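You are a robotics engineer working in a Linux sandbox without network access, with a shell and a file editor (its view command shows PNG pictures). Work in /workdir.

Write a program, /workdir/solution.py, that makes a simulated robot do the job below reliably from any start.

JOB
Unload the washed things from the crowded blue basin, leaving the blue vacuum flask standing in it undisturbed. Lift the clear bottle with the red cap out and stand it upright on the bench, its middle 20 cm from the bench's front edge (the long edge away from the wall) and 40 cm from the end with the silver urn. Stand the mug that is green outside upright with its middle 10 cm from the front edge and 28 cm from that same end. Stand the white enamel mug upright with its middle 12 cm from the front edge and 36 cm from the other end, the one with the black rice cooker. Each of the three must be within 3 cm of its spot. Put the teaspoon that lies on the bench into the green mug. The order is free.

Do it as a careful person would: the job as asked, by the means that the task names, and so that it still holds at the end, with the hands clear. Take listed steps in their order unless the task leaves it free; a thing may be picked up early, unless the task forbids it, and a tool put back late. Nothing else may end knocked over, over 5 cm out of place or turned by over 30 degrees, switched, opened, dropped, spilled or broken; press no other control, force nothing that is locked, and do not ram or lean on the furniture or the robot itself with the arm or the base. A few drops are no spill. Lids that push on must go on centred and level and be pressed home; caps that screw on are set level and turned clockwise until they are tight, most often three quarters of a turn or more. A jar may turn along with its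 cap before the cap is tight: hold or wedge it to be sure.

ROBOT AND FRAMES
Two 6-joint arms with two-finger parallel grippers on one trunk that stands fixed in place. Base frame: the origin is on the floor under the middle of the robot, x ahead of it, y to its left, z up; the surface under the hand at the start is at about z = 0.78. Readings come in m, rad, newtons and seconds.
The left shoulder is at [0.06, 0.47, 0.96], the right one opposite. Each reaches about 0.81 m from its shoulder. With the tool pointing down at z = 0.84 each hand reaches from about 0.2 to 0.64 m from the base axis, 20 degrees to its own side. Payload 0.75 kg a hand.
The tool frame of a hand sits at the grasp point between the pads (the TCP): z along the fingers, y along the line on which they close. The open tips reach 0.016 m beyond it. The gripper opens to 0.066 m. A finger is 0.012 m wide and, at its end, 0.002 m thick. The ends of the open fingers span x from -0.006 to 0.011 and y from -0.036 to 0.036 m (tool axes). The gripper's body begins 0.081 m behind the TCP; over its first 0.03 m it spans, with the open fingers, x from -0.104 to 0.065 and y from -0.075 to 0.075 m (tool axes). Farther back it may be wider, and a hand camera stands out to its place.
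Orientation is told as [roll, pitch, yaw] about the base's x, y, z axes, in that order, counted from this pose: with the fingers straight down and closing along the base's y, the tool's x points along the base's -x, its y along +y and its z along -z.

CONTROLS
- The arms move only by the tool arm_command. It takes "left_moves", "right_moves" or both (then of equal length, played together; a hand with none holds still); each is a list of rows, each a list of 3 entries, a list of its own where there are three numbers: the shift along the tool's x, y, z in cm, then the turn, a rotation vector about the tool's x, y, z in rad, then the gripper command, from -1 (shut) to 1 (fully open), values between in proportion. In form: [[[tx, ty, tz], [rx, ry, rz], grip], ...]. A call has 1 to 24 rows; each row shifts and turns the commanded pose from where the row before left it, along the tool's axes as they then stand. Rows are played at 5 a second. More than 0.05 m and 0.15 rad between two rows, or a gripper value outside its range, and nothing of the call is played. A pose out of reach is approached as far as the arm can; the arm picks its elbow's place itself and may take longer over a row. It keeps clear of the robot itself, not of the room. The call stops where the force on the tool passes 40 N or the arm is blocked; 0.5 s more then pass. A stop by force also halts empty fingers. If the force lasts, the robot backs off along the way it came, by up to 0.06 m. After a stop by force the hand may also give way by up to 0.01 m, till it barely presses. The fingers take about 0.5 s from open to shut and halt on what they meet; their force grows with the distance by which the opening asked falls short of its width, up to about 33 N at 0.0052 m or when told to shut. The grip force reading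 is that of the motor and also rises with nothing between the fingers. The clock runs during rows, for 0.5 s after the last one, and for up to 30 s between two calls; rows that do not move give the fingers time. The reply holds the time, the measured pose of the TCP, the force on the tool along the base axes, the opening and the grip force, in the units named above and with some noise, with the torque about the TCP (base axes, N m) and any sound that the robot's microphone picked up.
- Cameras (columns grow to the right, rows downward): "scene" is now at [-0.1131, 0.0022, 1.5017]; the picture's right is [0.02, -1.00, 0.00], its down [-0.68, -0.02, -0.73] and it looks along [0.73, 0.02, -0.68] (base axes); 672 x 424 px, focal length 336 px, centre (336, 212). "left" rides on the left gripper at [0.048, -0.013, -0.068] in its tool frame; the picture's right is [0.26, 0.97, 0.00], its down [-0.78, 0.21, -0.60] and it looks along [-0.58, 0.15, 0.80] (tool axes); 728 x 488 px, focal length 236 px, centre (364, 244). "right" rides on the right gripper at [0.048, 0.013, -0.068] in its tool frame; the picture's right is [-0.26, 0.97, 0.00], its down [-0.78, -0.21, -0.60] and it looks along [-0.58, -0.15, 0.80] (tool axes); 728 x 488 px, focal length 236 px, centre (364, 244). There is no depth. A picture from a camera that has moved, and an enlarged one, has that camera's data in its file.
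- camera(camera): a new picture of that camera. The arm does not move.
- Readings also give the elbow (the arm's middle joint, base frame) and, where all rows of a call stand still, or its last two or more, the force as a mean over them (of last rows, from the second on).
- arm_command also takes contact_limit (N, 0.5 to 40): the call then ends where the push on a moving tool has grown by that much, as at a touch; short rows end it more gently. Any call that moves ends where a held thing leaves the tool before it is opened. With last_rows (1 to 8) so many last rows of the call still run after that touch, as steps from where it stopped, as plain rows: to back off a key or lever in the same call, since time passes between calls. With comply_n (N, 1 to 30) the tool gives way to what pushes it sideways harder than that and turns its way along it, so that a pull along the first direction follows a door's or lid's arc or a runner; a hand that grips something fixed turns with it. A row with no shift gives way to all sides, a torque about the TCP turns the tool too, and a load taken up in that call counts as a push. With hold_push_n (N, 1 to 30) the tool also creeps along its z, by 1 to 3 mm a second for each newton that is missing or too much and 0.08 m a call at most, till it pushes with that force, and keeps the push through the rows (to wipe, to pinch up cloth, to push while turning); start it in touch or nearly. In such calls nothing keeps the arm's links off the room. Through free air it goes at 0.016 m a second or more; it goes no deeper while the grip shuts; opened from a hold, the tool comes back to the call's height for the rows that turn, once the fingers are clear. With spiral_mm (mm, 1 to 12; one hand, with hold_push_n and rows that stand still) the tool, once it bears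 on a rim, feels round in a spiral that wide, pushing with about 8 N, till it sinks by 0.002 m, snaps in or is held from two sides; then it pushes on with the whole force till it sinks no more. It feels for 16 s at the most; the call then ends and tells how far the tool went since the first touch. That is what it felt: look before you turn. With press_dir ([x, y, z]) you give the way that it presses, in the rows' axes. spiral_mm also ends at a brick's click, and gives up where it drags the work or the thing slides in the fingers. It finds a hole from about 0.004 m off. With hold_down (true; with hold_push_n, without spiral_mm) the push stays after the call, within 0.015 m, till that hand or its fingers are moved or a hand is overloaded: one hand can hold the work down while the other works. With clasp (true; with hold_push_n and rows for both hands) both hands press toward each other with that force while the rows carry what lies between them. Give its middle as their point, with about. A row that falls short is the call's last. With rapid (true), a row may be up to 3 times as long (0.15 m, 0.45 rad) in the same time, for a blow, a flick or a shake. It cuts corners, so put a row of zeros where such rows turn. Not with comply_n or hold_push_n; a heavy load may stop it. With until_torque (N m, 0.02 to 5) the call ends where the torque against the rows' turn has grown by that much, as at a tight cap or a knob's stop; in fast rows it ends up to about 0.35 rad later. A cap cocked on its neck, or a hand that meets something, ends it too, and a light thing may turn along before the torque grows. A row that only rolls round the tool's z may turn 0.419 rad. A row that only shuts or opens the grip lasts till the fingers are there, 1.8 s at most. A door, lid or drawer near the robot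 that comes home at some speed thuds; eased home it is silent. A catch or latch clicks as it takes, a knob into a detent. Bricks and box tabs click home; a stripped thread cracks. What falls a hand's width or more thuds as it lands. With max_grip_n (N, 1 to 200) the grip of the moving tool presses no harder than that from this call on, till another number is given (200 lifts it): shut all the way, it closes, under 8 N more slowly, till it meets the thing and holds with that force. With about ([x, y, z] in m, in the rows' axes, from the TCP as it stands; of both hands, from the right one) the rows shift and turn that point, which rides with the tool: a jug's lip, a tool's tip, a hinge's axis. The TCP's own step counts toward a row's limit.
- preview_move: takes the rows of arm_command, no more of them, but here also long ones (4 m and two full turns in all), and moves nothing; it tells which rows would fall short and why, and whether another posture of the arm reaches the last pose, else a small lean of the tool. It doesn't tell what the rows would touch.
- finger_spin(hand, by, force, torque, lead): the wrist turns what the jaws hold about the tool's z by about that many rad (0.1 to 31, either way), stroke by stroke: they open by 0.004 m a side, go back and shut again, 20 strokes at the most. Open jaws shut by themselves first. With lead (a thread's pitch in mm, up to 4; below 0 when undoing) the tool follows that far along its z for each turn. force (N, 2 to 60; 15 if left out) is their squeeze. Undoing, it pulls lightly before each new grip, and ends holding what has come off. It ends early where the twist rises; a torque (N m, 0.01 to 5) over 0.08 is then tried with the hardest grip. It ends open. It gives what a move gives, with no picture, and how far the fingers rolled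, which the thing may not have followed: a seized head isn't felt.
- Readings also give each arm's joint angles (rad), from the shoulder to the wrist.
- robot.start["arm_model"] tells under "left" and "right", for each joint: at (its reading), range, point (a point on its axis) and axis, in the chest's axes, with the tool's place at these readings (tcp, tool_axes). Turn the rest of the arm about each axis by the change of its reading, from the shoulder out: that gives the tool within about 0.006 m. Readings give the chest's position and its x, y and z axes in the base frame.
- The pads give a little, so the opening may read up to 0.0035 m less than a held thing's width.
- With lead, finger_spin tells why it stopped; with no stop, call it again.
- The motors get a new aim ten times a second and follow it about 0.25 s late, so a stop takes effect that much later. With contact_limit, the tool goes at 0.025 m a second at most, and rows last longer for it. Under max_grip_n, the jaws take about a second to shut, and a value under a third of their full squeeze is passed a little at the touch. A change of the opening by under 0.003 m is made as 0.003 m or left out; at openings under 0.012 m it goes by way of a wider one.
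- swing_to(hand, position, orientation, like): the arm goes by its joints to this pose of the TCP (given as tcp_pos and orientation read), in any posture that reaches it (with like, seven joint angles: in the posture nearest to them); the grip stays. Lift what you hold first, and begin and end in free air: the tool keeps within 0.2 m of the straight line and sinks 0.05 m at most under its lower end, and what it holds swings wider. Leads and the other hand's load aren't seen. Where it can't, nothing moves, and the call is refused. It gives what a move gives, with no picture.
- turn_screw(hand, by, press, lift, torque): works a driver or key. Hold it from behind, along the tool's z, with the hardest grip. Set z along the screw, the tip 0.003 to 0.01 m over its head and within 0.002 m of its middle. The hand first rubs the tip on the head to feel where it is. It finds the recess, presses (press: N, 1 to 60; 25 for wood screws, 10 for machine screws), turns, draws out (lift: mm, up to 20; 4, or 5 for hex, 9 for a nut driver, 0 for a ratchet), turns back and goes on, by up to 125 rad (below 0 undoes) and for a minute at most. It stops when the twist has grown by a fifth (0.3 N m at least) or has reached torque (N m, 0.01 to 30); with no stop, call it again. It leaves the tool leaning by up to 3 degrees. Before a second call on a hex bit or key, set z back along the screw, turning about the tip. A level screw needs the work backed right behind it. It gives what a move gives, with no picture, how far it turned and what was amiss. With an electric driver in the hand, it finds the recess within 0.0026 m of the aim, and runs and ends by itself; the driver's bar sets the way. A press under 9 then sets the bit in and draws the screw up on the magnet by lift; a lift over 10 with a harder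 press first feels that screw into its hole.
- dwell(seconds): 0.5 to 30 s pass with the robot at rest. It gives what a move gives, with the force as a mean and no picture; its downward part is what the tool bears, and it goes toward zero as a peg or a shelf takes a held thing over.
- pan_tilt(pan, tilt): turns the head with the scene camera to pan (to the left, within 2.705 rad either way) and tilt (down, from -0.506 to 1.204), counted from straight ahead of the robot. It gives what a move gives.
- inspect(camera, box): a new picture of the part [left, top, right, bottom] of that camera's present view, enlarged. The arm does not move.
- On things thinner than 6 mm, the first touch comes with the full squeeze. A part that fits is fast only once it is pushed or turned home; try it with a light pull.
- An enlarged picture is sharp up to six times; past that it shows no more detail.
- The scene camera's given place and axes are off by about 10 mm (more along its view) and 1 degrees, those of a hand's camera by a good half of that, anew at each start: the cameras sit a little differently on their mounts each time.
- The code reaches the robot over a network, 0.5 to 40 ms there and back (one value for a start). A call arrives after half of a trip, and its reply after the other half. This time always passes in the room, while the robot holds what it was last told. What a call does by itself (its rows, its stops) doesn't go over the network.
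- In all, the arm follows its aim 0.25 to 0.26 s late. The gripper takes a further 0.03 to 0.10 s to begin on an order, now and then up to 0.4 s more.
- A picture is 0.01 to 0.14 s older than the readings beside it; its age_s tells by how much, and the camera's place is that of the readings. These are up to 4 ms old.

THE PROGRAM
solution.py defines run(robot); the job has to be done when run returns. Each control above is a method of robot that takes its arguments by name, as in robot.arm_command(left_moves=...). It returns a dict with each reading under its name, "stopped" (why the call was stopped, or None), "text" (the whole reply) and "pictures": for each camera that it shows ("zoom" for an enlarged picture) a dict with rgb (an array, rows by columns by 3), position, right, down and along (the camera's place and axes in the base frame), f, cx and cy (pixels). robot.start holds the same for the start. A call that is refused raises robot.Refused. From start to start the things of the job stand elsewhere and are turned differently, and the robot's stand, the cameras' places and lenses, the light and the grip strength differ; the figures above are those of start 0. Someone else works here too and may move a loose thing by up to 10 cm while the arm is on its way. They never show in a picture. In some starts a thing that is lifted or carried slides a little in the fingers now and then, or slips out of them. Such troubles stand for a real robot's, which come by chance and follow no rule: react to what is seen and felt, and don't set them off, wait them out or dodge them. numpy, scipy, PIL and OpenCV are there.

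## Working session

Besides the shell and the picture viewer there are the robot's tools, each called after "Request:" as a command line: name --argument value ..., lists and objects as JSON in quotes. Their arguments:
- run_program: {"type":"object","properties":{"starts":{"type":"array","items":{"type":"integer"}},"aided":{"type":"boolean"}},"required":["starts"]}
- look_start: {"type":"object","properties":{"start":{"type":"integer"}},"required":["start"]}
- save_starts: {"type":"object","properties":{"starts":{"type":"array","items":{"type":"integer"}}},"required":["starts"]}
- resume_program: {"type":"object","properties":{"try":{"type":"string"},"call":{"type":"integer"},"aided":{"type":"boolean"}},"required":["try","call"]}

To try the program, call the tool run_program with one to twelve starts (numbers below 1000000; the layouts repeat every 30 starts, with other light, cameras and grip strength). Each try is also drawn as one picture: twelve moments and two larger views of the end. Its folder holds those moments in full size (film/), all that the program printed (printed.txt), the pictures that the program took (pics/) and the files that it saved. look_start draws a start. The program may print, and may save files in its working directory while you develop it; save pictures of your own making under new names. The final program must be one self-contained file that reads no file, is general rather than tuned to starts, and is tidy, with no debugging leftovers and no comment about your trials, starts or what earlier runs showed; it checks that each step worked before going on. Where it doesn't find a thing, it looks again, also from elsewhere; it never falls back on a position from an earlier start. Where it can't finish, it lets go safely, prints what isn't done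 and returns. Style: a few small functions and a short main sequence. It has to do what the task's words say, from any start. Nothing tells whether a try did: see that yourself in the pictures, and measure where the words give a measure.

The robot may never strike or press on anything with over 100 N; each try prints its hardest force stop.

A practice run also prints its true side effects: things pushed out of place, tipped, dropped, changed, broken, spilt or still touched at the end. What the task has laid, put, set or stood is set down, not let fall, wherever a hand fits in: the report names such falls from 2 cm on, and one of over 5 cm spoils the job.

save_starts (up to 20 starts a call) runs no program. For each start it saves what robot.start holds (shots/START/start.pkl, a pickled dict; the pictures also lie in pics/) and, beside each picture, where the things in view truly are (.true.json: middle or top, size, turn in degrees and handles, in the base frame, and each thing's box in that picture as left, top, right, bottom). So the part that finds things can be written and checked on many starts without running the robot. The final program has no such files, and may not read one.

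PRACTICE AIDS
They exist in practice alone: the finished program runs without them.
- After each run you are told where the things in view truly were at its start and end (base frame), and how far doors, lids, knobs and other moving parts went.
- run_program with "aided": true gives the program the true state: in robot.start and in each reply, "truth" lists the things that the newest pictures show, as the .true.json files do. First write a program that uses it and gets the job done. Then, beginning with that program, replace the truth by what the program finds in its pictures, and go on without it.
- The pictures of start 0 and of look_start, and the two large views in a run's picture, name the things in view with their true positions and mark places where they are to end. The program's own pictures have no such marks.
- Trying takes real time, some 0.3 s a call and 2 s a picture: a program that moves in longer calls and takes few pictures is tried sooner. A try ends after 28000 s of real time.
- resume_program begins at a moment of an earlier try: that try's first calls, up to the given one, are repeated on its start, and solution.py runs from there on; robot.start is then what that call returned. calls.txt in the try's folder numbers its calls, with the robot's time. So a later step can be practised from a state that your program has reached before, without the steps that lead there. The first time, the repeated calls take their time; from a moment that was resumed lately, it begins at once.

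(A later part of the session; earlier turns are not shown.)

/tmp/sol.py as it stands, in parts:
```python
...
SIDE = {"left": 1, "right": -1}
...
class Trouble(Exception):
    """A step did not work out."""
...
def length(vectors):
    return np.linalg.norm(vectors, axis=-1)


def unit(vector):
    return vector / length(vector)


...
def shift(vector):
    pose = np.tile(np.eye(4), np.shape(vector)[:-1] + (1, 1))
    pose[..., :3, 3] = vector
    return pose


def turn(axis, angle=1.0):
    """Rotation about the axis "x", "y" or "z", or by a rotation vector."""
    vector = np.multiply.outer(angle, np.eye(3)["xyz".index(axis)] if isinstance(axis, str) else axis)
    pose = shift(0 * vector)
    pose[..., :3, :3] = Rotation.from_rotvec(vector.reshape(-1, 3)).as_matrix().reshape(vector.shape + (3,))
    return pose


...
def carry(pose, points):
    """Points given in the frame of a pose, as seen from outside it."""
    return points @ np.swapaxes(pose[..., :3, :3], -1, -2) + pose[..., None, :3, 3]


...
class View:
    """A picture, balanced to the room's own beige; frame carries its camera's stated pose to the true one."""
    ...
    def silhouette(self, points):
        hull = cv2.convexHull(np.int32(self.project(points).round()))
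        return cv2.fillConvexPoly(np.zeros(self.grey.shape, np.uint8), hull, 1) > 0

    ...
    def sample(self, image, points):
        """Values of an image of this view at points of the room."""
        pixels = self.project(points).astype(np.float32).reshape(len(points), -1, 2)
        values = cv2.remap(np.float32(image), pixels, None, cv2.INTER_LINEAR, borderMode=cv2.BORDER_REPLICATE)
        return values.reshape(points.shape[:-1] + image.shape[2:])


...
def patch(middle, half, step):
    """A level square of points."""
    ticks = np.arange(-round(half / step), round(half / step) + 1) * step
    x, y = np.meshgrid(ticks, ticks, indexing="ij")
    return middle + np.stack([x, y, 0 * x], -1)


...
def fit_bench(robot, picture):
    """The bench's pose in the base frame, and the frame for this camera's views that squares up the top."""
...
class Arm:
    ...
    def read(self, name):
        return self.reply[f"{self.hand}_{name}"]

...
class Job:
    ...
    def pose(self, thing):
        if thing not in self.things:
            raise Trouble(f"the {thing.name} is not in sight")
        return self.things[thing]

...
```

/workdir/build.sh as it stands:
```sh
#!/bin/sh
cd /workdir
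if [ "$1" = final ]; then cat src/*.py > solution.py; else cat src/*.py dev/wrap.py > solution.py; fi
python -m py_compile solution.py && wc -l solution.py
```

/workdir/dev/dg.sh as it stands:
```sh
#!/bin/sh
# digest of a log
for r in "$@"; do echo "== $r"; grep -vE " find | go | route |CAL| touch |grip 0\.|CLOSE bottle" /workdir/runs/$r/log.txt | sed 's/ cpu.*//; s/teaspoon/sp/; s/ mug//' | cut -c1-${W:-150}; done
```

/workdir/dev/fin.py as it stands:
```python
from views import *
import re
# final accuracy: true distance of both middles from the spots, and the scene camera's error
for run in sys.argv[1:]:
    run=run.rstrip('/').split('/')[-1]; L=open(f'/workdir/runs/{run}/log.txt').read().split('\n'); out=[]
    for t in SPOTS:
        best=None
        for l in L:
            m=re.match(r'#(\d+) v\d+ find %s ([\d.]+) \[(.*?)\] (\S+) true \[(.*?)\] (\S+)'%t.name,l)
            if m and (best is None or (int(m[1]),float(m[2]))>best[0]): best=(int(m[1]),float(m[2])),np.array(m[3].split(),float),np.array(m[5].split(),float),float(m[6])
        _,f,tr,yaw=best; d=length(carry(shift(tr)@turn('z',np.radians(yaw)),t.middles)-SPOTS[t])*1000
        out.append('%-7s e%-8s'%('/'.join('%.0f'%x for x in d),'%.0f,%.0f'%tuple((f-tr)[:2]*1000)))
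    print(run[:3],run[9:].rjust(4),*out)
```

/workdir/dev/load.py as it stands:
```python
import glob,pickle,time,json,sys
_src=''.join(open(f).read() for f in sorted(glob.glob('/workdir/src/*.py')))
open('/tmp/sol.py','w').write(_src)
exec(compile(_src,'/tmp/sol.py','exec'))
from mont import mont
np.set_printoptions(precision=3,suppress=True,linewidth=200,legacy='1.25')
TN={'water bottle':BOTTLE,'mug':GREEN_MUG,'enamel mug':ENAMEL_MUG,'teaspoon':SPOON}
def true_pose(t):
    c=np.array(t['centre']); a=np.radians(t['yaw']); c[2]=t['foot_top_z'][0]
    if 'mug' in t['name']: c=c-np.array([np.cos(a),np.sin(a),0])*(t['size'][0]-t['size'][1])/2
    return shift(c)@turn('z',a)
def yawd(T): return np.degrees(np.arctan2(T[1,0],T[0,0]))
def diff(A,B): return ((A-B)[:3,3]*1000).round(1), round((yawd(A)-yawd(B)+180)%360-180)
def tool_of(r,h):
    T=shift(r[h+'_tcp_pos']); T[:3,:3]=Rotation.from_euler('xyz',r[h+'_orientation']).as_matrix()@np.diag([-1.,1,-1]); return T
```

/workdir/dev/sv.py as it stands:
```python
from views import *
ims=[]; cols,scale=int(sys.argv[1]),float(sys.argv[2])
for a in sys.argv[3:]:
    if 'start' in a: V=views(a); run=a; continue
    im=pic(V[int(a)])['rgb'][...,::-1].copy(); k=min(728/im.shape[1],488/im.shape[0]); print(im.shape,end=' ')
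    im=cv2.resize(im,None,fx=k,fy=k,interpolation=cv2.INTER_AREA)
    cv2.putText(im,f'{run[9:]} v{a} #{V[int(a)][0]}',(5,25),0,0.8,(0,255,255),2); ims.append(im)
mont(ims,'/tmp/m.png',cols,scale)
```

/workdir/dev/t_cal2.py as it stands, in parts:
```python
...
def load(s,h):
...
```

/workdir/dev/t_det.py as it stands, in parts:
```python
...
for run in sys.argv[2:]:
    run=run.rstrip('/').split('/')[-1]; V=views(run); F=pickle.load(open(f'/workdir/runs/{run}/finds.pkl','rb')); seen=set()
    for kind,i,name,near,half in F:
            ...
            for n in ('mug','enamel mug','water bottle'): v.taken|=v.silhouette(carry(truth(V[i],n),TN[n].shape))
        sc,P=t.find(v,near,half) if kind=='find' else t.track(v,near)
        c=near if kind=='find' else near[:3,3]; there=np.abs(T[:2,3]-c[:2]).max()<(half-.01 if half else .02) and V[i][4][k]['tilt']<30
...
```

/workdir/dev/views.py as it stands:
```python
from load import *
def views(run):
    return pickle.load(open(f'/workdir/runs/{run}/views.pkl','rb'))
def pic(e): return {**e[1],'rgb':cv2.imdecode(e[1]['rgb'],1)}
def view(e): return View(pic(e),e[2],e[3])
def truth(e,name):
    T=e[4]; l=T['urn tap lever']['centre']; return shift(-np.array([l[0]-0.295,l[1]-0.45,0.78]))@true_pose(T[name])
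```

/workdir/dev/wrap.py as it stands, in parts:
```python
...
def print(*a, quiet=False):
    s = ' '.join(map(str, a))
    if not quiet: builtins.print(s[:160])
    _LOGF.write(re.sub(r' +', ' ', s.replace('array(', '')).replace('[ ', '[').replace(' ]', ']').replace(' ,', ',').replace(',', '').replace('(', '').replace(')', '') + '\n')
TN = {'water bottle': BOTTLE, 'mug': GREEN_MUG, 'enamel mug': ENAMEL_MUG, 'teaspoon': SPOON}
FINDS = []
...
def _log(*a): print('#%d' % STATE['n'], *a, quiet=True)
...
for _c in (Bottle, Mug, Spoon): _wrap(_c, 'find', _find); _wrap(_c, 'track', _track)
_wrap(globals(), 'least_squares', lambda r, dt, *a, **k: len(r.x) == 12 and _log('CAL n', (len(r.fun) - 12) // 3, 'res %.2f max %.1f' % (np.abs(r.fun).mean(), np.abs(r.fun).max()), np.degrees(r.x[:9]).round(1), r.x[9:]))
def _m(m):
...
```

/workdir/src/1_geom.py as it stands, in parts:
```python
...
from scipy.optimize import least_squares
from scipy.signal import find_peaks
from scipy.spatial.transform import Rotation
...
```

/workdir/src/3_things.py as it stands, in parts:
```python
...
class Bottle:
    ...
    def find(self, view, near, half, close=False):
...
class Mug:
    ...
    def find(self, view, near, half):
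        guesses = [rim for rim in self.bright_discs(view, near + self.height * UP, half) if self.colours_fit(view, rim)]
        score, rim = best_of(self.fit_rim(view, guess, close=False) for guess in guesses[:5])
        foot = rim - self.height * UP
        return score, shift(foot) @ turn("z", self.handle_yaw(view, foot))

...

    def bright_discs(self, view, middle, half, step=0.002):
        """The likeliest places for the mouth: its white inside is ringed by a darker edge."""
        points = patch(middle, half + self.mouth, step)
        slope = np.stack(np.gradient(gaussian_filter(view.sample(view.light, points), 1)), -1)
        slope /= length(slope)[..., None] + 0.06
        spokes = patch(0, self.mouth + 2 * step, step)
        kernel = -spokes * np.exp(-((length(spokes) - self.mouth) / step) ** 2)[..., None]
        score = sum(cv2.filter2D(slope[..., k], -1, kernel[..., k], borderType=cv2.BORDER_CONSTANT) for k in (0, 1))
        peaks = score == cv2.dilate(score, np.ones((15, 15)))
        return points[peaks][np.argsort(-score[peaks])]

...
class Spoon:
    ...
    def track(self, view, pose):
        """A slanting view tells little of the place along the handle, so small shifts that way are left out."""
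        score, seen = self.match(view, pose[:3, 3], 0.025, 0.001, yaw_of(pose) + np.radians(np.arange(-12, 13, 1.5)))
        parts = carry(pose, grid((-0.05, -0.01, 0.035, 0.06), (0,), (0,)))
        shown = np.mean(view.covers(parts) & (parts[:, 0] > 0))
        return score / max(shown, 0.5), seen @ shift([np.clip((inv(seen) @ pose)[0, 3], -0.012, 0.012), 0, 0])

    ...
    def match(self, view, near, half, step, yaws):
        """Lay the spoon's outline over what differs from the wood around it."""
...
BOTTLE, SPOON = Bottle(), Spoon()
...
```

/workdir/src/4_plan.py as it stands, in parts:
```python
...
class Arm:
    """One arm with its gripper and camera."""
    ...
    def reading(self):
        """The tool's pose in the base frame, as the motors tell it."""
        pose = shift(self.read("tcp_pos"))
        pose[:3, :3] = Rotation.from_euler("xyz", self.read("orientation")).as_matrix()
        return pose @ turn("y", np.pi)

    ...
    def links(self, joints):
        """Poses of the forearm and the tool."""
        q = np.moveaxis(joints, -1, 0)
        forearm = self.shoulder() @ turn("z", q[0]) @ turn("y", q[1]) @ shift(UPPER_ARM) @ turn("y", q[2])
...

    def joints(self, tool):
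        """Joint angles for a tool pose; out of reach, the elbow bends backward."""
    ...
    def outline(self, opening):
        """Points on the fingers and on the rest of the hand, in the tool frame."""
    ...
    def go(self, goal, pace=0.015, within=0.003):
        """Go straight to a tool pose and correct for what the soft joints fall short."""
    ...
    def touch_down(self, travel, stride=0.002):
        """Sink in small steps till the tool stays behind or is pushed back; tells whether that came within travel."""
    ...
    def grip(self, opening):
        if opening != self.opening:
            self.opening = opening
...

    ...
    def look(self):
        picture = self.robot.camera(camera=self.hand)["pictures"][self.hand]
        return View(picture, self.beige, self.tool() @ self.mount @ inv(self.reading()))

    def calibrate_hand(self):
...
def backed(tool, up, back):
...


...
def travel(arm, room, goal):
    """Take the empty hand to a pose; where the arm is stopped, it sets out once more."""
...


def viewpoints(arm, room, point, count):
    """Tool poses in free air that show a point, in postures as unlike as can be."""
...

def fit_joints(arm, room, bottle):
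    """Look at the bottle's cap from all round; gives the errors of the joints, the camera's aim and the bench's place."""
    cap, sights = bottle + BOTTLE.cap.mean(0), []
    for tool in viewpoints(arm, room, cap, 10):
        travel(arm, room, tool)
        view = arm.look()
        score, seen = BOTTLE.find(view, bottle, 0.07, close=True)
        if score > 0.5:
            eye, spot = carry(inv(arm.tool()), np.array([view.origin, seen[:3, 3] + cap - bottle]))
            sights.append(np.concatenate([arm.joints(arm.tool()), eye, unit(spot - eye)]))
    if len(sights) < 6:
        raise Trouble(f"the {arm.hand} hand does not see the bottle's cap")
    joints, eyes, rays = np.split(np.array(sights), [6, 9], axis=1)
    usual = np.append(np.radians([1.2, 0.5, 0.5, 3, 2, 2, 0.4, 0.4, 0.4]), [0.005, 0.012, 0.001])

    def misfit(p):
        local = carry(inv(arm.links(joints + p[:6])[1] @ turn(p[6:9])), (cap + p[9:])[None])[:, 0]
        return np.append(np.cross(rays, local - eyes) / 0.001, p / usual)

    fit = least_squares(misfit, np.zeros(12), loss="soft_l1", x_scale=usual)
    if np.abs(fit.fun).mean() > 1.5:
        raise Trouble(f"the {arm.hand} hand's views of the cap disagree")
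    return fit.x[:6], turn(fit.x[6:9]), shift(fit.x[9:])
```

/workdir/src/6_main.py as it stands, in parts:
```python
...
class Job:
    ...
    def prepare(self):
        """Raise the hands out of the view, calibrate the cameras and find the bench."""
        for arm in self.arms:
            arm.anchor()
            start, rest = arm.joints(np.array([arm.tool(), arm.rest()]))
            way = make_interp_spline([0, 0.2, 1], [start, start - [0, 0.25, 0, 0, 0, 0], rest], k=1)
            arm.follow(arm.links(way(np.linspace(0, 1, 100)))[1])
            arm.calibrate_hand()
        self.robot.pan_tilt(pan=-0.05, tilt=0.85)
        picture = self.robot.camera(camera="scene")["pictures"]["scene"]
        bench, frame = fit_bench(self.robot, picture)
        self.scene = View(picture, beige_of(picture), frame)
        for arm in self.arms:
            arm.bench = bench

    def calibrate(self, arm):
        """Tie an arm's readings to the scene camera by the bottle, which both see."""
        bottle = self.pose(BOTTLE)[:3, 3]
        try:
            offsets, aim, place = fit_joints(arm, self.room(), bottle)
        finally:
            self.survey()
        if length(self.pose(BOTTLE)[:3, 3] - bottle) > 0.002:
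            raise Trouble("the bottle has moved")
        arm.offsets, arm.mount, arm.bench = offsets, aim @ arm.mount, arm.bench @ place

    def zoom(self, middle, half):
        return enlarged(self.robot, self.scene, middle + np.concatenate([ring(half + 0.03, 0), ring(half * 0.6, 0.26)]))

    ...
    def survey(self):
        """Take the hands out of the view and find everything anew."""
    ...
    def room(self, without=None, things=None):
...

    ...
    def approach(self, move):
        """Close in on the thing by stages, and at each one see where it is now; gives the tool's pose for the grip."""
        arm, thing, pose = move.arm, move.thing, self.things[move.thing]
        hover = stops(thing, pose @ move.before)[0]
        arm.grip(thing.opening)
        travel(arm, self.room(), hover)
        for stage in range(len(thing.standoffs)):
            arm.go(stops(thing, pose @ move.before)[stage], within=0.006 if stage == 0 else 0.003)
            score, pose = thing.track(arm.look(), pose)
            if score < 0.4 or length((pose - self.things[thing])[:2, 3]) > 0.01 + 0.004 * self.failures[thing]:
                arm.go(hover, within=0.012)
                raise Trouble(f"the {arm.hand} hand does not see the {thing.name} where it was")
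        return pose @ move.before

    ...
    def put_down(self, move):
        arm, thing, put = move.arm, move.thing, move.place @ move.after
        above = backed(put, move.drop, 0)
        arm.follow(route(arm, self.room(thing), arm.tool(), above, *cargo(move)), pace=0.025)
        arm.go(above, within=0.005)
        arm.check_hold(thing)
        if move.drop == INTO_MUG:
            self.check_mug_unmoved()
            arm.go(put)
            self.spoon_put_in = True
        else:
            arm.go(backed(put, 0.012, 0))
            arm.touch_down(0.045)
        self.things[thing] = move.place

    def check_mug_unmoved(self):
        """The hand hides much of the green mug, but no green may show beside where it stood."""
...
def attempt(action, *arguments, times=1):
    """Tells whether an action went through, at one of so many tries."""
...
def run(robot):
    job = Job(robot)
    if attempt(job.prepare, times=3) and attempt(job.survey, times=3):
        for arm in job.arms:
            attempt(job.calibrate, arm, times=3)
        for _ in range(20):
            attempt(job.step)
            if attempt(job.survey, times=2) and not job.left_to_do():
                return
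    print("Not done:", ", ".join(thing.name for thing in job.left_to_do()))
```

```bash
cd /workdir; cp -r src /workdir/dev/src_023; (cd dev; python fin.py ../runs/02[23]_*); for s in 74 78; do W=120 dev/dg.sh 023_start$s | grep -E "(MOVE|CLOSE) enamel"; done; W=120 dev/dg.sh 023_start84 | grep -E "(MOVE|CLOSE) sp"; grep -B7 -A5 "arm_command" runs/023_start81/log.txt | cut -c1-130
```

```text
022   87 3       e1,2      19/8    e2,2      3/15    e1,0     
023   62 7       e1,0      9/15    e1,-1     10/6    e1,-2    
023   66 6       e2,1      10/9    e1,0      9/7     e0,0     
023   71 13      e1,0      11/13   e1,0      3/19    e1,0     
023   72 3       e1,1      8/11    e2,0      6/18    e0,1     
023   73 2       e1,0      13/8    e2,0      7/13    e1,-1    
023   74 5       e1,1      3/19    e2,0      5/20    e0,1     
023   78 12      e1,2      14/17   e2,0      2/14    e0,1     
023   79 7       e0,1      11/8    e2,2      12/11   e-1,0    
023   80 5       e2,1      5/14    e2,0      7/10    e0,-1    
023   81 2       e1,2      13/12   e1,0      13/4    e1,0     
023   82 1       e2,1      12/8    e1,-1     10/7    e1,0     
023   84 2       e1,1      13/12   e2,0      12/5    e0,0     
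#158 MOVE enamel right cost 0.024 grip [0.035 0.022 0.074] z[-0.05 0.09 -0.99] y[-0.87 -0.5 0.] place [0.112 -0.29 0.] 0
#164 v56 CLOSE enamel 0.88 [0.121 -0.069 0.011] 88 true [0.125 -0.071 0.004] 90.0 0
#166 v57 CLOSE enamel 0.85 [0.12 -0.069 0.009] 88 true [0.125 -0.071 0.004] 90.0 0
#186 MOVE enamel right cost 0.001 grip [-0.031 -0.027 0.074] z[0. -0. -1.] y[0.79 0.61 0.] place [0.112 -0.288 0.] -15
#189 v61 CLOSE enamel 0.29 [0.137 -0.275 0.043] -8 true [0.128 -0.288 0.] -1.0 0
#194 MOVE enamel right cost 0.002 grip [0.035 -0.022 0.074] z[-0.05 -0.09 -0.99] y[0.87 -0.5 -0.] place [0.112 -0.29 0.]
#197 v65 CLOSE enamel 0.33 [0.111 -0.363 0.004] -8 true [0.128 -0.288 0.] -1.0 0
#202 MOVE enamel right cost 0.003 grip [-0.031 -0.027 0.074] z[0. -0. -1.] y[-0.71 -0.71 0.] place [0.112 -0.29 0.] 0
#205 v69 CLOSE enamel 0.28 [0.071 -0.252 -0.012] -8 true [0.128 -0.288 0.] -1.0 0
#242 MOVE enamel right cost 0.002 grip [-0.04 -0.009 0.074] z[-0.01 0.1 -0.99] y[0.99 0.13 0.] place [0.112 -0.29 0.] 0
#245 v80 CLOSE enamel 0.24 [0.148 -0.284 0.002] -8 true [0.128 -0.288 0.] -1.0 0
#253 MOVE enamel right cost 0.004 grip [0.036 -0.019 0.074] z[0.05 0.09 -0.99] y[-0.87 0.5 0.] place [0.112 -0.29 0.] 0
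#255 v85 CLOSE enamel 1.0 [0.117 -0.288 0.002] -8 true [0.128 -0.288 0.] -1.0 0
#257 v86 CLOSE enamel 0.82 [0.117 -0.288 0.001] -8 true [0.128 -0.288 0.] -1.0 0
#280 MOVE enamel right cost 0.003 grip [-0.035 0.022 0.074] z[0.06 0.08 -0.99] y[0.79 -0.61 0.] place [0.113 -0.294 0.] 
#283 v91 CLOSE enamel 0.31 [0.159 -0.282 0.169] 0 true [0.126 -0.293 0.] 8.0 0
#291 MOVE enamel right cost 0.004 grip [0.036 -0.019 0.074] z[0.05 0.09 -0.99] y[-0.87 0.5 0.] place [0.112 -0.29 0.] 0
#293 v96 CLOSE enamel 1.0 [0.115 -0.294 0.001] 0 true [0.126 -0.293 0.] 8.0 0
#295 v97 CLOSE enamel 0.25 [0.092 -0.375 0.073] 0 true [0.194 -0.342 0.] 10.0 0
#303 MOVE enamel right cost 0.004 grip [-0.04 0.008 0.074] z[-0. -0. -1.] y[-0.99 0.13 0.] place [0.114 -0.296 0.] 45
#305 v102 CLOSE enamel 0.28 [0.173 -0.276 0.006] 0 true [0.194 -0.342 0.] 10.0 0
#312 MOVE enamel right cost 0.006 grip [-0.01 0.04 0.074] z[0.2 0.05 -0.98] y[-0.26 0.97 -0.] place [0.113 -0.294 0.] 30
#314 v107 CLOSE enamel 1.0 [0.18 -0.343 0.002] 0 true [0.194 -0.342 0.] 10.0 0
#316 v108 CLOSE enamel 0.83 [0.18 -0.343 0.001] 0 true [0.194 -0.342 0.] 10.0 0
#198 MOVE enamel right cost 0.030 grip [0.034 0.023 0.08] z[-0. 0. -1.] y[-0.87 -0.5 0.] place [0.112 -0.288 0.] -15
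#202 v61 CLOSE enamel 0.88 [0.142 -0.1 0.011] 84 true [0.145 -0.102 0.004] 90.0 0
#205 v62 CLOSE enamel 0.82 [0.142 -0.1 0.009] 84 true [0.145 -0.102 0.004] 90.0 0
#229 MOVE enamel right cost 0.006 grip [0.034 -0.023 0.074] z[0.05 0.09 -0.99] y[0.87 -0.5 0.] place [0.112 -0.29 0.] 0
#232 v66 CLOSE enamel 0.33 [0.115 -0.356 0.013] -8 true [0.125 -0.284 0.] -6.0 0
#237 MOVE enamel right cost 0.006 grip [-0.027 -0.031 0.074] z[-0.07 0.07 -0.99] y[0.71 0.71 0.] place [0.112 -0.288 0.]
#240 v70 CLOSE enamel 0.26 [0.163 -0.255 0.013] -8 true [0.125 -0.284 0.] -6.0 0
#245 MOVE enamel right cost 0.007 grip [-0.026 -0.032 0.074] z[-0.08 0.06 -0.99] y[-0.61 -0.79 -0.] place [0.112 -0.288 
#248 v74 CLOSE enamel 0.92 [0.119 -0.284 0.001] -8 true [0.125 -0.284 0.] -6.0 0
#250 v75 CLOSE enamel 0.85 [0.119 -0.284 0.001] -8 true [0.125 -0.284 0.] -6.0 0
#100 MOVE sp left cost 0.043 grip [0.012 0.001 0.017] z[0. -0.12 -0.99] y[0. 0.99 -0.12] place [0.085 0.53 0.] 0
#105 v45 CLOSE sp 0.6 [0.029 0.261 0.] -77 true [0.022 0.26 0.] -77.0 0
#108 v46 CLOSE sp 0.46 [0.028 0.26 0.] -78 true [0.022 0.26 0.] -77.0 0
#250 MOVE sp left cost 0.024 grip [-0.041 0. 0.017] z[0. 0. -1.] y[0. 1. 0.] place [0.087 0.36 0.08] 74
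#254 v71 CLOSE sp 0.58 [0.074 0.529 0.] 3 true [0.074 0.527 0.] 1.0 0
#256 v72 CLOSE sp 0.47 [0.087 0.511 0.] 4 true [0.074 0.527 0.] 1.0 0
#261 MOVE sp left cost 0.027 grip [-0.042 0. 0.017] z[0.12 0. -0.99] y[0. 1. 0.] place [0.092 0.359 0.08] 89
#264 v76 CLOSE sp 0.55 [0.078 0.531 0.] 4 true [0.074 0.527 0.] 1.0 0
#266 v77 CLOSE sp 0.48 [0.091 0.511 0.] 6 true [0.074 0.527 0.] 1.0 0
#271 MOVE sp left cost 0.042 grip [-0.041 0. 0.017] z[0. 0. -1.] y[0. 1. 0.] place [0.087 0.36 0.08] 74
#274 v81 CLOSE sp 0.55 [0.074 0.529 0.] 3 true [0.074 0.527 0.] 1.0 0
#276 v82 CLOSE sp 0.48 [0.087 0.51 0.] 4 true [0.074 0.527 0.] 1.0 0
#281 MOVE sp left cost 0.046 grip [-0.033 -0.001 0.017] z[0.12 0.12 -0.99] y[0. -0.99 -0.12] place [0.092 0.359 0.08] 89
#285 v86 CLOSE sp 0.74 [0.074 0.53 0.] 2 true [0.074 0.527 0.] 1.0 0
#287 v87 CLOSE sp 0.39 [0.061 0.529 0.] -3 true [0.074 0.527 0.] 1.0 0
#293 MOVE sp left cost 0.073 grip [-0.04 0. 0.016] z[-0.24 0. -0.97] y[0. 1. 0.] place [0.087 0.36 0.08] 74
#296 v91 CLOSE sp 0.68 [0.074 0.529 0.] 3 true [0.074 0.527 0.] 1.0 0
#298 v92 CLOSE sp 0.47 [0.074 0.53 0.] 4 true [0.074 0.527 0.] 1.0 0
#130 go [0.155 0.244 0.053] err [-0.8 -0.3 -0. -0.2 0.4 0.3] op 0.004
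#130 route M 0.64 gap 0.044 strain 0.00 top 0.08 cpu 1.1
#132 go [0.078 0.523 0.057] err [0.4 -0.4 0.2 -0.6 -0.7 -0.] op 0.004
#133 go [0.078 0.523 0.029] err [1.7 -1.1 1. 0.2 -0.3 0.] op 0.004
#140 touch True [0.079 0.523 0.02] [-2.2 -0.7 15.4]
#140 steps ['28.8/7' '27.3/6' '25.1/7' '23.0/6' '20.6/7' '19.7/8' '19.5/15']
#140 PUT teaspoon
 #141 arm_command ['stopped in row 1 left hand: the force on the tool passed its limit at 54 N the readings are from after the sto
the left arm stopped in row 1 left hand: the force on the tool passed its limit at 54 N the readings are from after the stop; the 
#141 route M 0.40 gap -0.003 strain 0.00 top 0.49 cpu 1.1
#146 v53 find bottle 0.93 [0.144 0.055 0.] 0 true [0.14 0.055 0.004] 180.0 0
#146 v53 find green mug 0.74 [0.246 0.045 0.] -92 true [0.24 0.046 0.004] -90.0 0
#146 v53 find enamel mug 0.79 [0.149 -0.1 0.] 88 true [0.145 -0.101 0.004] 90.0 0
```

```bash
cd /workdir/dev && grep "MOVE tea" ../runs/023_start81/log.txt | cut -c1-110; python sv.py 3 0.6 023_start74 61 65 102 023_start78 66 023_start84 72 87
```

```text
#102 MOVE teaspoon left cost 0.043 grip [-0.026 0. 0.016] z[-0.24 0. -0.97] y[0. 1. 0.] place [0.085 0.53 0.] 
#114 MOVE teaspoon left cost 0.047 grip [0.011 -0. 0.017] z[-0.36 0. -0.93] y[0. -1. -0.] place [0.085 0.53 0.
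#244 MOVE teaspoon left cost 0.026 grip [-0.044 0. 0.017] z[0.24 0. -0.97] y[0. 1. 0.] place [0.093 0.383 0.08
(488, 728, 3) (488, 728, 3) (488, 728, 3) (488, 728, 3) (488, 728, 3) (488, 728, 3) 
```

View /tmp/m.png

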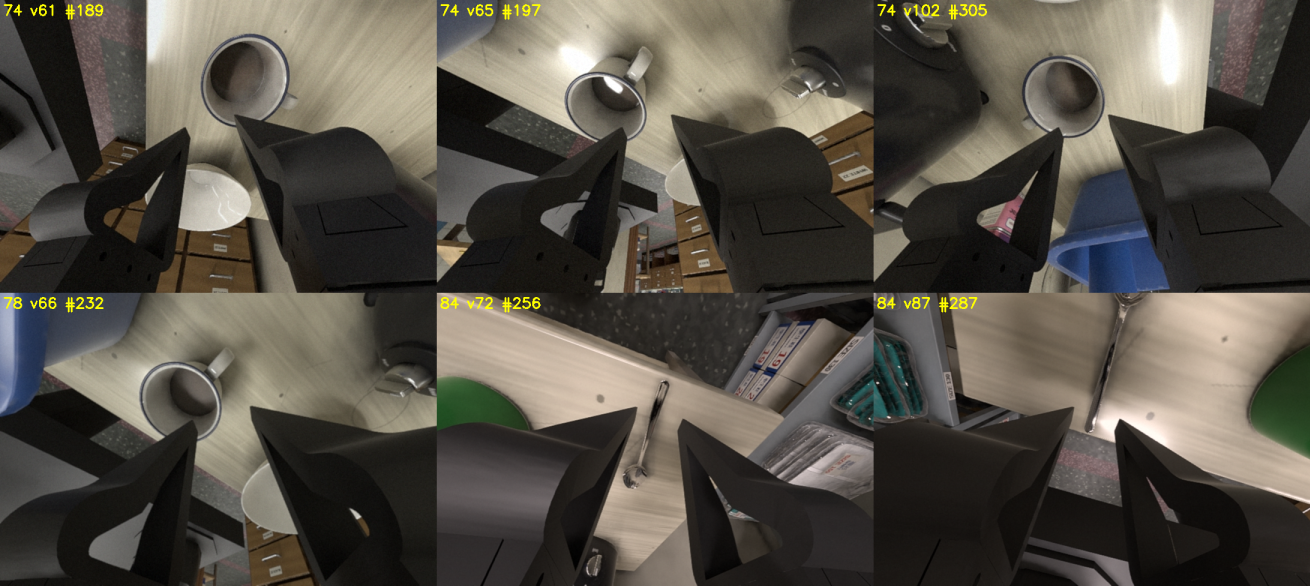

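```bash
cd /workdir && (cd dev; python t_det.py mug ../runs/023_start{74,78,62,66,84} ../runs/017_start{70,61,77} 2>&1 | cut -c1-200) && python - <<'E'
p='src/1_geom.py'; s=open(p).read()
s=s.replace('from scipy.signal import find_peaks','from scipy.signal import correlate, find_peaks')
open(p,'w').write(s)
p='src/3_things.py'; s=open(p).read()
a=s.index('    def bright_discs'); b=s.index('        peaks = score ==')
s=s[:a]+'''    def circles(self, view, middle, half, step=0.002):
        """The likeliest places for the mouth: it is ringed by edges, most of all by ones that darken outward."""
        points = patch(middle, half + self.mouth, step)
        slope = np.stack(np.gradient(gaussian_filter(view.sample(view.light, points), 1)), -1) @ [1, 1j]
        slope /= np.abs(slope) + 0.06
        inward = patch(0, self.mouth + 2 * step, step) @ [-1, -1j, 0] / self.mouth
        band = np.exp(-((np.abs(inward) - 1) * self.mouth / step) ** 2)
        score = sum(correlate(slope ** power, band * inward ** power, "same").real for power in (1, 2))
'''+s[b:]
s=s.replace('bright_discs','circles')
s=s.replace('self.match(view, pose[:3, 3], 0.025, 0.001,','self.match(view, pose[:3, 3], 0.015, 0.001,')
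open(p,'w').write(s)
E
./build.sh; cd dev; python t_det.py mug ../runs/023_start{74,78,62,66,84} ../runs/017_start{70,61,77} | cut -c1-200
```

```text
enamel mug find edge 33 med 0.78 [(1.0, '7s61', 6), (1.0, '7s61', 38), (1.0, '7s61', 43), (0.86, '3s78', 18)]
enamel mug find false 79 med 0.25 [(0.35, '7s61', 4), (0.31, '3s62', 16), (0.31, '3s62', 47), (0.31, '7s70', 56)]
enamel mug find hit 56 med 0.82 [(0.64, '7s70', 5), (0.67, '7s70', 47), (0.67, '7s70', 52), (0.68, '7s70', 36)] d [ 2.4  1.8 -2.4] [1.7 3.1 2. ] yaw 10 ('3s74', 100) t 0.10
enamel mug track MISS 10 med 0.3 [(1.0, '3s74', 107), (0.83, '3s74', 108), (0.33, '3s74', 65), (0.33, '3s78', 66)]
enamel mug track false 1 med 0.25 [(0.25, '3s74', 97)]
enamel mug track hit 21 med 0.85 [(0.58, '3s84', 67), (0.72, '3s84', 66), (0.72, '7s70', 55), (0.82, '3s74', 86)] d [-3.2  2.6  2. ] [4.3 3.7 2.6] yaw 8 ('3s74', 96) t 0.15
green mug find edge 7 med 0.88 [(1.0, '3s62', 59), (1.0, '7s61', 36), (0.99, '3s74', 48), (0.88, '3s62', 53)]
green mug find false 105 med 0.0 [(0.22, '3s74', 16), (0, '3s74', 18), (0, '3s74', 50), (0, '3s74', 54)]
green mug find hit 56 med 0.96 [(0.58, '7s70', 5), (0.58, '7s77', 5), (0.6, '7s70', 36), (0.6, '7s70', 41)] d [ 3.3  1.4 -1.8] [2.7 3.  2. ] yaw 3 ('7s61', 56) t 0.08
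green mug track edge 1 med 0.78 [(0.78, '7s77', 40)]
green mug track hit 19 med 0.97 [(0.81, '3s84', 62), (0.86, '3s78', 57), (0.86, '3s66', 57), (0.86, '7s61', 40)] d [0.5 0.2 1.7] [0.6 4.5 0.6] yaw 2 ('3s78', 57) t 0.15
1164 solution.py
enamel mug find edge 33 med 0.78 [(1.0, '7s61', 6), (1.0, '7s61', 38), (1.0, '7s61', 43), (0.86, '3s78', 18)]
enamel mug find false 79 med 0.25 [(0.35, '3s62', 53), (0.35, '7s61', 4), (0.31, '3s62', 16), (0.31, '3s62', 47)]
enamel mug find hit 56 med 0.82 [(0.64, '7s70', 5), (0.67, '7s70', 47), (0.67, '7s70', 52), (0.68, '3s74', 54)] d [ 2.4  1.8 -2.4] [1.8 3.1 2. ] yaw 10 ('3s74', 100) t 0.09
enamel mug track MISS 4 med 0.88 [(1.0, '3s74', 107), (0.94, '3s74', 102), (0.83, '3s74', 108), (0.33, '3s74', 65)]
enamel mug track false 1 med 0.25 [(0.25, '3s74', 97)]
enamel mug track hit 27 med 0.86 [(0.64, '3s84', 67), (0.72, '7s70', 55), (0.75, '3s84', 66), (0.82, '3s74', 86)] d [-4.7  2.   2. ] [4.8 3.7 2.3] yaw 8 ('3s74', 91) t 0.14
green mug find edge 9 med 0.71 [(1.0, '3s62', 59), (1.0, '7s61', 36), (0.99, '3s74', 48), (0.88, '3s62', 53)]
green mug find false 103 med 0.0 [(0, '3s74', 18), (0, '3s74', 50), (0, '3s74', 54), (0, '3s74', 55)]
green mug find hit 56 med 0.96 [(0.58, '7s70', 5), (0.6, '7s70', 36), (0.6, '7s70', 41), (0.6, '7s77', 5)] d [ 3.3  1.4 -1.8] [2.7 3.  2. ] yaw 3 ('7s61', 56) t 0.07
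green mug track edge 1 med 0.78 [(0.78, '7s77', 40)]
green mug track hit 19 med 0.97 [(0.82, '3s84', 62), (0.86, '3s78', 57), (0.86, '3s66', 57), (0.86, '7s61', 40)] d [0.5 0.2 1.7] [0.6 4.5 0.6] yaw 2 ('3s78', 57) t 0.14
```

```bash
cd /workdir && python - <<'E'
p='src/4_plan.py'; s=open(p).read()
a=s.index('def fit_joints')
s=s[:a]+'''def sight_cap(arm, room, bottle):
    """Look at the bottle's cap from all round; gives the joints, and the camera's places and rays in the tool frame."""
    cap, sights = BOTTLE.cap.mean(0), []
    for tool in viewpoints(arm, room, bottle + cap, 10):
        travel(arm, room, tool)
        view = arm.look()
        score, seen = BOTTLE.find(view, bottle, 0.07, close=True)
        if score > 0.5:
            eye, spot = carry(inv(arm.tool()), np.array([view.origin, seen[:3, 3] + cap]))
            sights.append(np.concatenate([arm.joints(arm.tool()), eye, unit(spot - eye)]))
    if len(sights) < 5:
        raise Trouble(f"the {arm.hand} hand does not see the bottle's cap")
    return np.split(np.array(sights), [6, 9], axis=1)


def fit_arms(arms, sights, bottle):
    """Correct the bench's place and each arm's joints and camera, so that all sights meet at the cap."""
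    usual = np.append([0.005, 0.012, 0.001], np.radians(2 * [1.2, 0.5, 0.5, 3, 2, 2, 0.4, 0.4, 0.4]))

    def misses(arm, errors, cap, joints, eyes, rays):
        tools = arm.links(joints + errors[:6])[1] @ turn(errors[6:])
        return np.cross(rays, carry(inv(tools), cap)[:, 0] - eyes).ravel() / 0.001

    def misfit(p):
        cap = bottle + BOTTLE.cap.mean(0, keepdims=True) + p[:3]
        each = zip(arms, np.split(p[3:], 2), sights)
        return np.concatenate([p / usual] + [misses(arm, errors, cap, *sight) for arm, errors, sight in each])

    fit = least_squares(misfit, 0 * usual, loss="soft_l1", x_scale=usual)
    if np.abs(fit.fun).mean() > 1.5:
        raise Trouble("the hands' views of the cap disagree")
    for arm, errors in zip(arms, np.split(fit.x[3:], 2)):
        arm.offsets, arm.mount, arm.bench = errors[:6], turn(errors[6:]) @ arm.mount, arm.bench @ shift(fit.x[:3])
'''
s=s.replace('''        return View(picture, self.beige, self.tool() @ self.mount @ inv(self.reading()))
''','''        view = View(picture, self.beige, self.tool() @ self.mount @ inv(self.reading()))
        outer = self.outline(self.opening)[0]
        inner = np.clip(outer, [-1, -self.opening / 2, -1], [1, self.opening / 2, 1])
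        for finger in (outer[:, 1] > 0, outer[:, 1] < 0):
            view.taken |= view.silhouette(carry(self.tool(), np.concatenate([outer[finger], inner[finger]])))
        return view
''')
open(p,'w').write(s)
p='src/6_main.py'; s=open(p).read()
a=s.index('    def calibrate(self, arm)'); b=s.index('    def zoom')
s=s[:a]+'''    def calibrate(self):
        """Tie the arms' readings to the scene camera by the bottle, which all the cameras see."""
        bottle, sights = self.pose(BOTTLE)[:3, 3], []
        for arm in self.arms:
            try:
                sights.append(sight_cap(arm, self.room(), bottle))
            finally:
                self.survey()
            if length(self.pose(BOTTLE)[:3, 3] - bottle) > 0.002:
                raise Trouble("the bottle has moved")
        fit_arms(self.arms, sights, bottle)

'''+s[b:]
s=s.replace('''        for arm in job.arms:
            attempt(job.calibrate, arm, times=3)
''','''        attempt(job.calibrate, times=3)
''')
s=s.replace('''            arm.touch_down(0.045)
''','''            arm.touch_down(0.045)
            if thing is SPOON:  # the fingertips have to be off the bench to open
                arm.go(backed(arm.tool(), 0.006, 0), within=0.002)
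''')
s=s.replace('''        arm.grip(thing.opening)
        for stop in stops''','''        attempt(arm.grip, thing.opening)
        for stop in stops''')
open(p,'w').write(s)
p='dev/wrap.py'; s=open(p).read()
s=s.replace("len(r.x) == 12 and _log('CAL n', (len(r.fun) - 12) // 3,","len(r.x) == 21 and _log('CAL n', (len(r.fun) - 21) // 3,").replace("np.degrees(r.x[:9]).round(1), r.x[9:]))","np.degrees(r.x[3:]).round(1), r.x[:3]))")
open(p,'w').write(s)
E
./build.sh; cat > dev/t_cal.py <<'E'
from views import *
import re
for run in sys.argv[1:]:
    run=run.rstrip('/').split('/')[-1]; V=views(run); F=pickle.load(open(f'/workdir/runs/{run}/finds.pkl','rb')); it=iter(range(3,15))
    class R:
        start=pickle.load(open('/workdir/shots/0/start.pkl','rb'))
        def inspect(s,camera,box): return {'pictures':{'zoom':pic(V[next(it)])}}
    bench,frame=fit_bench(R(),pic(V[2])); arms=[Arm(R(),h) for h in SIDE]; S=[]
    C=[f for f in F if f[0]=='close' and f[4]==.07]
    for k,arm in enumerate(arms):
        arm.bench=bench; rows=[]
        for _,i,_,bottle,_ in C[10*k:10*k+10]:
            v=view(V[i]); tool=V[i][5][k][0]; sc,seen=BOTTLE.find(v,bottle,.07,close=True)
            if sc>.5:
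                eye,spot=carry(inv(tool),np.array([v.origin,seen[:3,3]+BOTTLE.cap.mean(0)])); rows.append(np.concatenate([arm.joints(tool),eye,unit(spot-eye)]))
        S.append(np.split(np.array(rows),[6,9],axis=1))
    fit_arms(arms,S,bottle)
    true=np.array(V[C[0][1]][4]['water bottle']['centre'][:2]); L=open(f'/workdir/runs/{run}/log.txt').read()
    old=[np.array(m.split(),float) for m in re.findall(r'CAL.*\[(.*)\]',L)]
    print(run[9:],[len(s[0]) for s in S],'joint',((carry(arms[0].bench,bottle[None])[0,:2]-true)*1000).round(1),'single',*[((carry(bench@shift(o),bottle[None])[0,:2]-true)*1000).round() for o in old],np.degrees([a.offsets[0] for a in arms]).round(1))
E
cd dev; python t_cal.py ../runs/02[23]_*
```

```text
1179 solution.py
87 [9, 10] joint [ 0.3 -4.6] single [-5. -9.] [-8.  2.] [-0.8 -1.3]
62 [10, 10] joint [-1.3 -0.5] single [-3. -1.] [-3.  2.] [-0.3 -0.1]
66 [10, 10] joint [-0.7  2.3] single [-3.  0.] [-4.  4.] [ 0.1 -0.3]
71 [9, 10] joint [-1.5  2.9] single [15. 15.] [ 16. -11.] [-1.1  2. ]
72 [9, 10] joint [ 1.6 -5.6] single [ 4. -3.] [ 3. -7.] [ 1.5 -0.7]
73 [10, 10] joint [ 2.9 -4.6] single [-2. -9.] [-5.  1.] [ 0.1 -1.7]
74 [10, 10] joint [-0.1 -0.1] single [13. 11.] [13. -9.] [-0.7 -1.2]
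78 [10, 10] joint [-4.5  2.3] single [10. 15.] [ 8. -7.] [-1.7 -0.9]
79 [10, 10] joint [-0.  -1.6] single [4. 3.] [ 3. -4.] [ 0.3 -1.1]
80 [10, 10] joint [-1.7  2.5] single [-1.  3.] [0. 1.] [0.6 0.4]
81 [10, 10] joint [ 1.6 -1.5] single [ -9. -10.] [-9.  7.] [ 1.1 -1. ]
82 [10, 10] joint [0.4 1.1] single [-2. -2.] [-2.  2.] [-0.3 -0.2]
84 [10, 10] joint [2.7 0.8] single [-7. -6.] [-7.  9.] [ 0.  -1.7]
```

```bash
cd /workdir; cd dev && python - <<'E'
s=open('t_det.py').read()
s=s.replace("        sc,P=t.find","""        if kind=='track':
            tool,op=min(V[i][5],key=lambda a:length(a[0][:3,3]-v.origin)); a=Arm.__new__(Arm); a.hand='left'; outer=a.outline(op)[0]; inner=np.clip(outer,[-1,-op/2,-1],[1,op/2,1])
            for f in (outer[:,1]>0,outer[:,1]<0): v.taken|=v.silhouette(carry(tool,np.concatenate([outer[f],inner[f]])))
        sc,P=t.find""")
open('t_det.py','w').write(s)
E
python t_det.py spoon ../runs/017_* ../runs/02[23]_* | cut -c1-220
```

```text
teaspoon find edge 4 med 0.85 [(0.87, '7s63', 5), (0.85, '7s70', 36), (0.85, '7s83', 36), (0.67, '7s67', 5)]
teaspoon find false 297 med 0.47 [(0.58, '3s62', 55), (0.58, '3s62', 61), (0.58, '3s71', 55), (0.58, '3s71', 71)]
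teaspoon find hit 137 med 0.9 [(0.66, '7s61', 51), (0.66, '7s61', 56), (0.69, '7s67', 4), (0.73, '3s82', 47)] d [-0.  -0.4  1.4] [1.7 2.2 2. ] yaw 4 ('7s70', 40) t 0.35
teaspoon track MISS 4 med 0.73 [(0.73, '3s78', 79), (0.73, '3s78', 83), (0.73, '3s78', 84), (0.67, '7s61', 70)]
teaspoon track false 5 med 0.07 [(0.22, '7s61', 75), (0.15, '7s63', 34), (0.07, '3s81', 46), (0.07, '3s82', 46)]
teaspoon track hit 125 med 0.7 [(0.29, '2s87', 68), (0.33, '7s87', 54), (0.39, '2s87', 67), (0.4, '3s84', 87)] d [0.5 0.6 1.7] [3.3 4.1 2.5] yaw 10 ('3s84', 87) t 0.09
```

```bash
cd /workdir && grep -h "find teaspoon 0.5[4-9]" runs/02[23]_*/log.txt runs/017_*/log.txt | awk '{print $5,$6,$7}' | sed 's/\[//' | awk '{printf "%.2f %.2f %.2f\n",$2,$3,$1}' | sort | uniq -c | sort -k4 -r | head -8; grep -E "v(79|83|84) CLOSE" runs/023_start78/log.txt; grep -E "MOVE tea|CLOSE tea" runs/022_start87/log.txt | cut -c1-110;  grep -E "v(70) CLOSE" runs/017_start61/log.txt; cd dev; python sv.py 3 0.6 022_start87 67 68 023_start78 79
```

```text
      2 0.20 0.11 0.59
      5 0.18 -0.46 0.58
      1 0.19 0.11 0.58
     13 0.18 -0.46 0.57
      4 0.20 0.11 0.57
      7 0.18 -0.46 0.56
      3 0.20 0.11 0.56
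      1 0.28 0.14 0.55
#275 v79 CLOSE teaspoon 0.66 [0.086 0.531 0.] -108 true [0.099 0.528 -0.001] -111.0 5
#283 v83 CLOSE teaspoon 0.64 [0.085 0.531 0.] -108 true [0.099 0.528 -0.001] -111.0 5
#285 v84 CLOSE teaspoon 0.72 [0.085 0.531 0.] -108 true [0.099 0.528 -0.001] -111.0 5
#198 MOVE teaspoon left cost 0.030 grip [-0.047 -0. 0.017] z[0.12 0. -0.99] y[0. -1. 0.] place [0.074 0.349 0.
#204 v63 CLOSE teaspoon 0.64 [0.059 0.23 0.] 40 true [0.065 0.239 0.] 43.0 0
#209 MOVE teaspoon left cost 0.030 grip [-0.042 0. 0.017] z[0.12 0. -0.99] y[0. 1. 0.] place [0.074 0.349 0.08
#213 v67 CLOSE teaspoon 0.65 [0.066 0.239 0.] 44 true [0.065 0.239 0.] 43.0 0
#216 v68 CLOSE teaspoon 0.48 [0.067 0.237 0.] 41 true [0.065 0.239 0.] 43.0 0
#249 v70 CLOSE teaspoon 0.48 [0.023 0.25 0.] -2 true [0.021 0.242 -0.009] -1.0 5
(488, 728, 3) (488, 728, 3) (488, 728, 3) 
```

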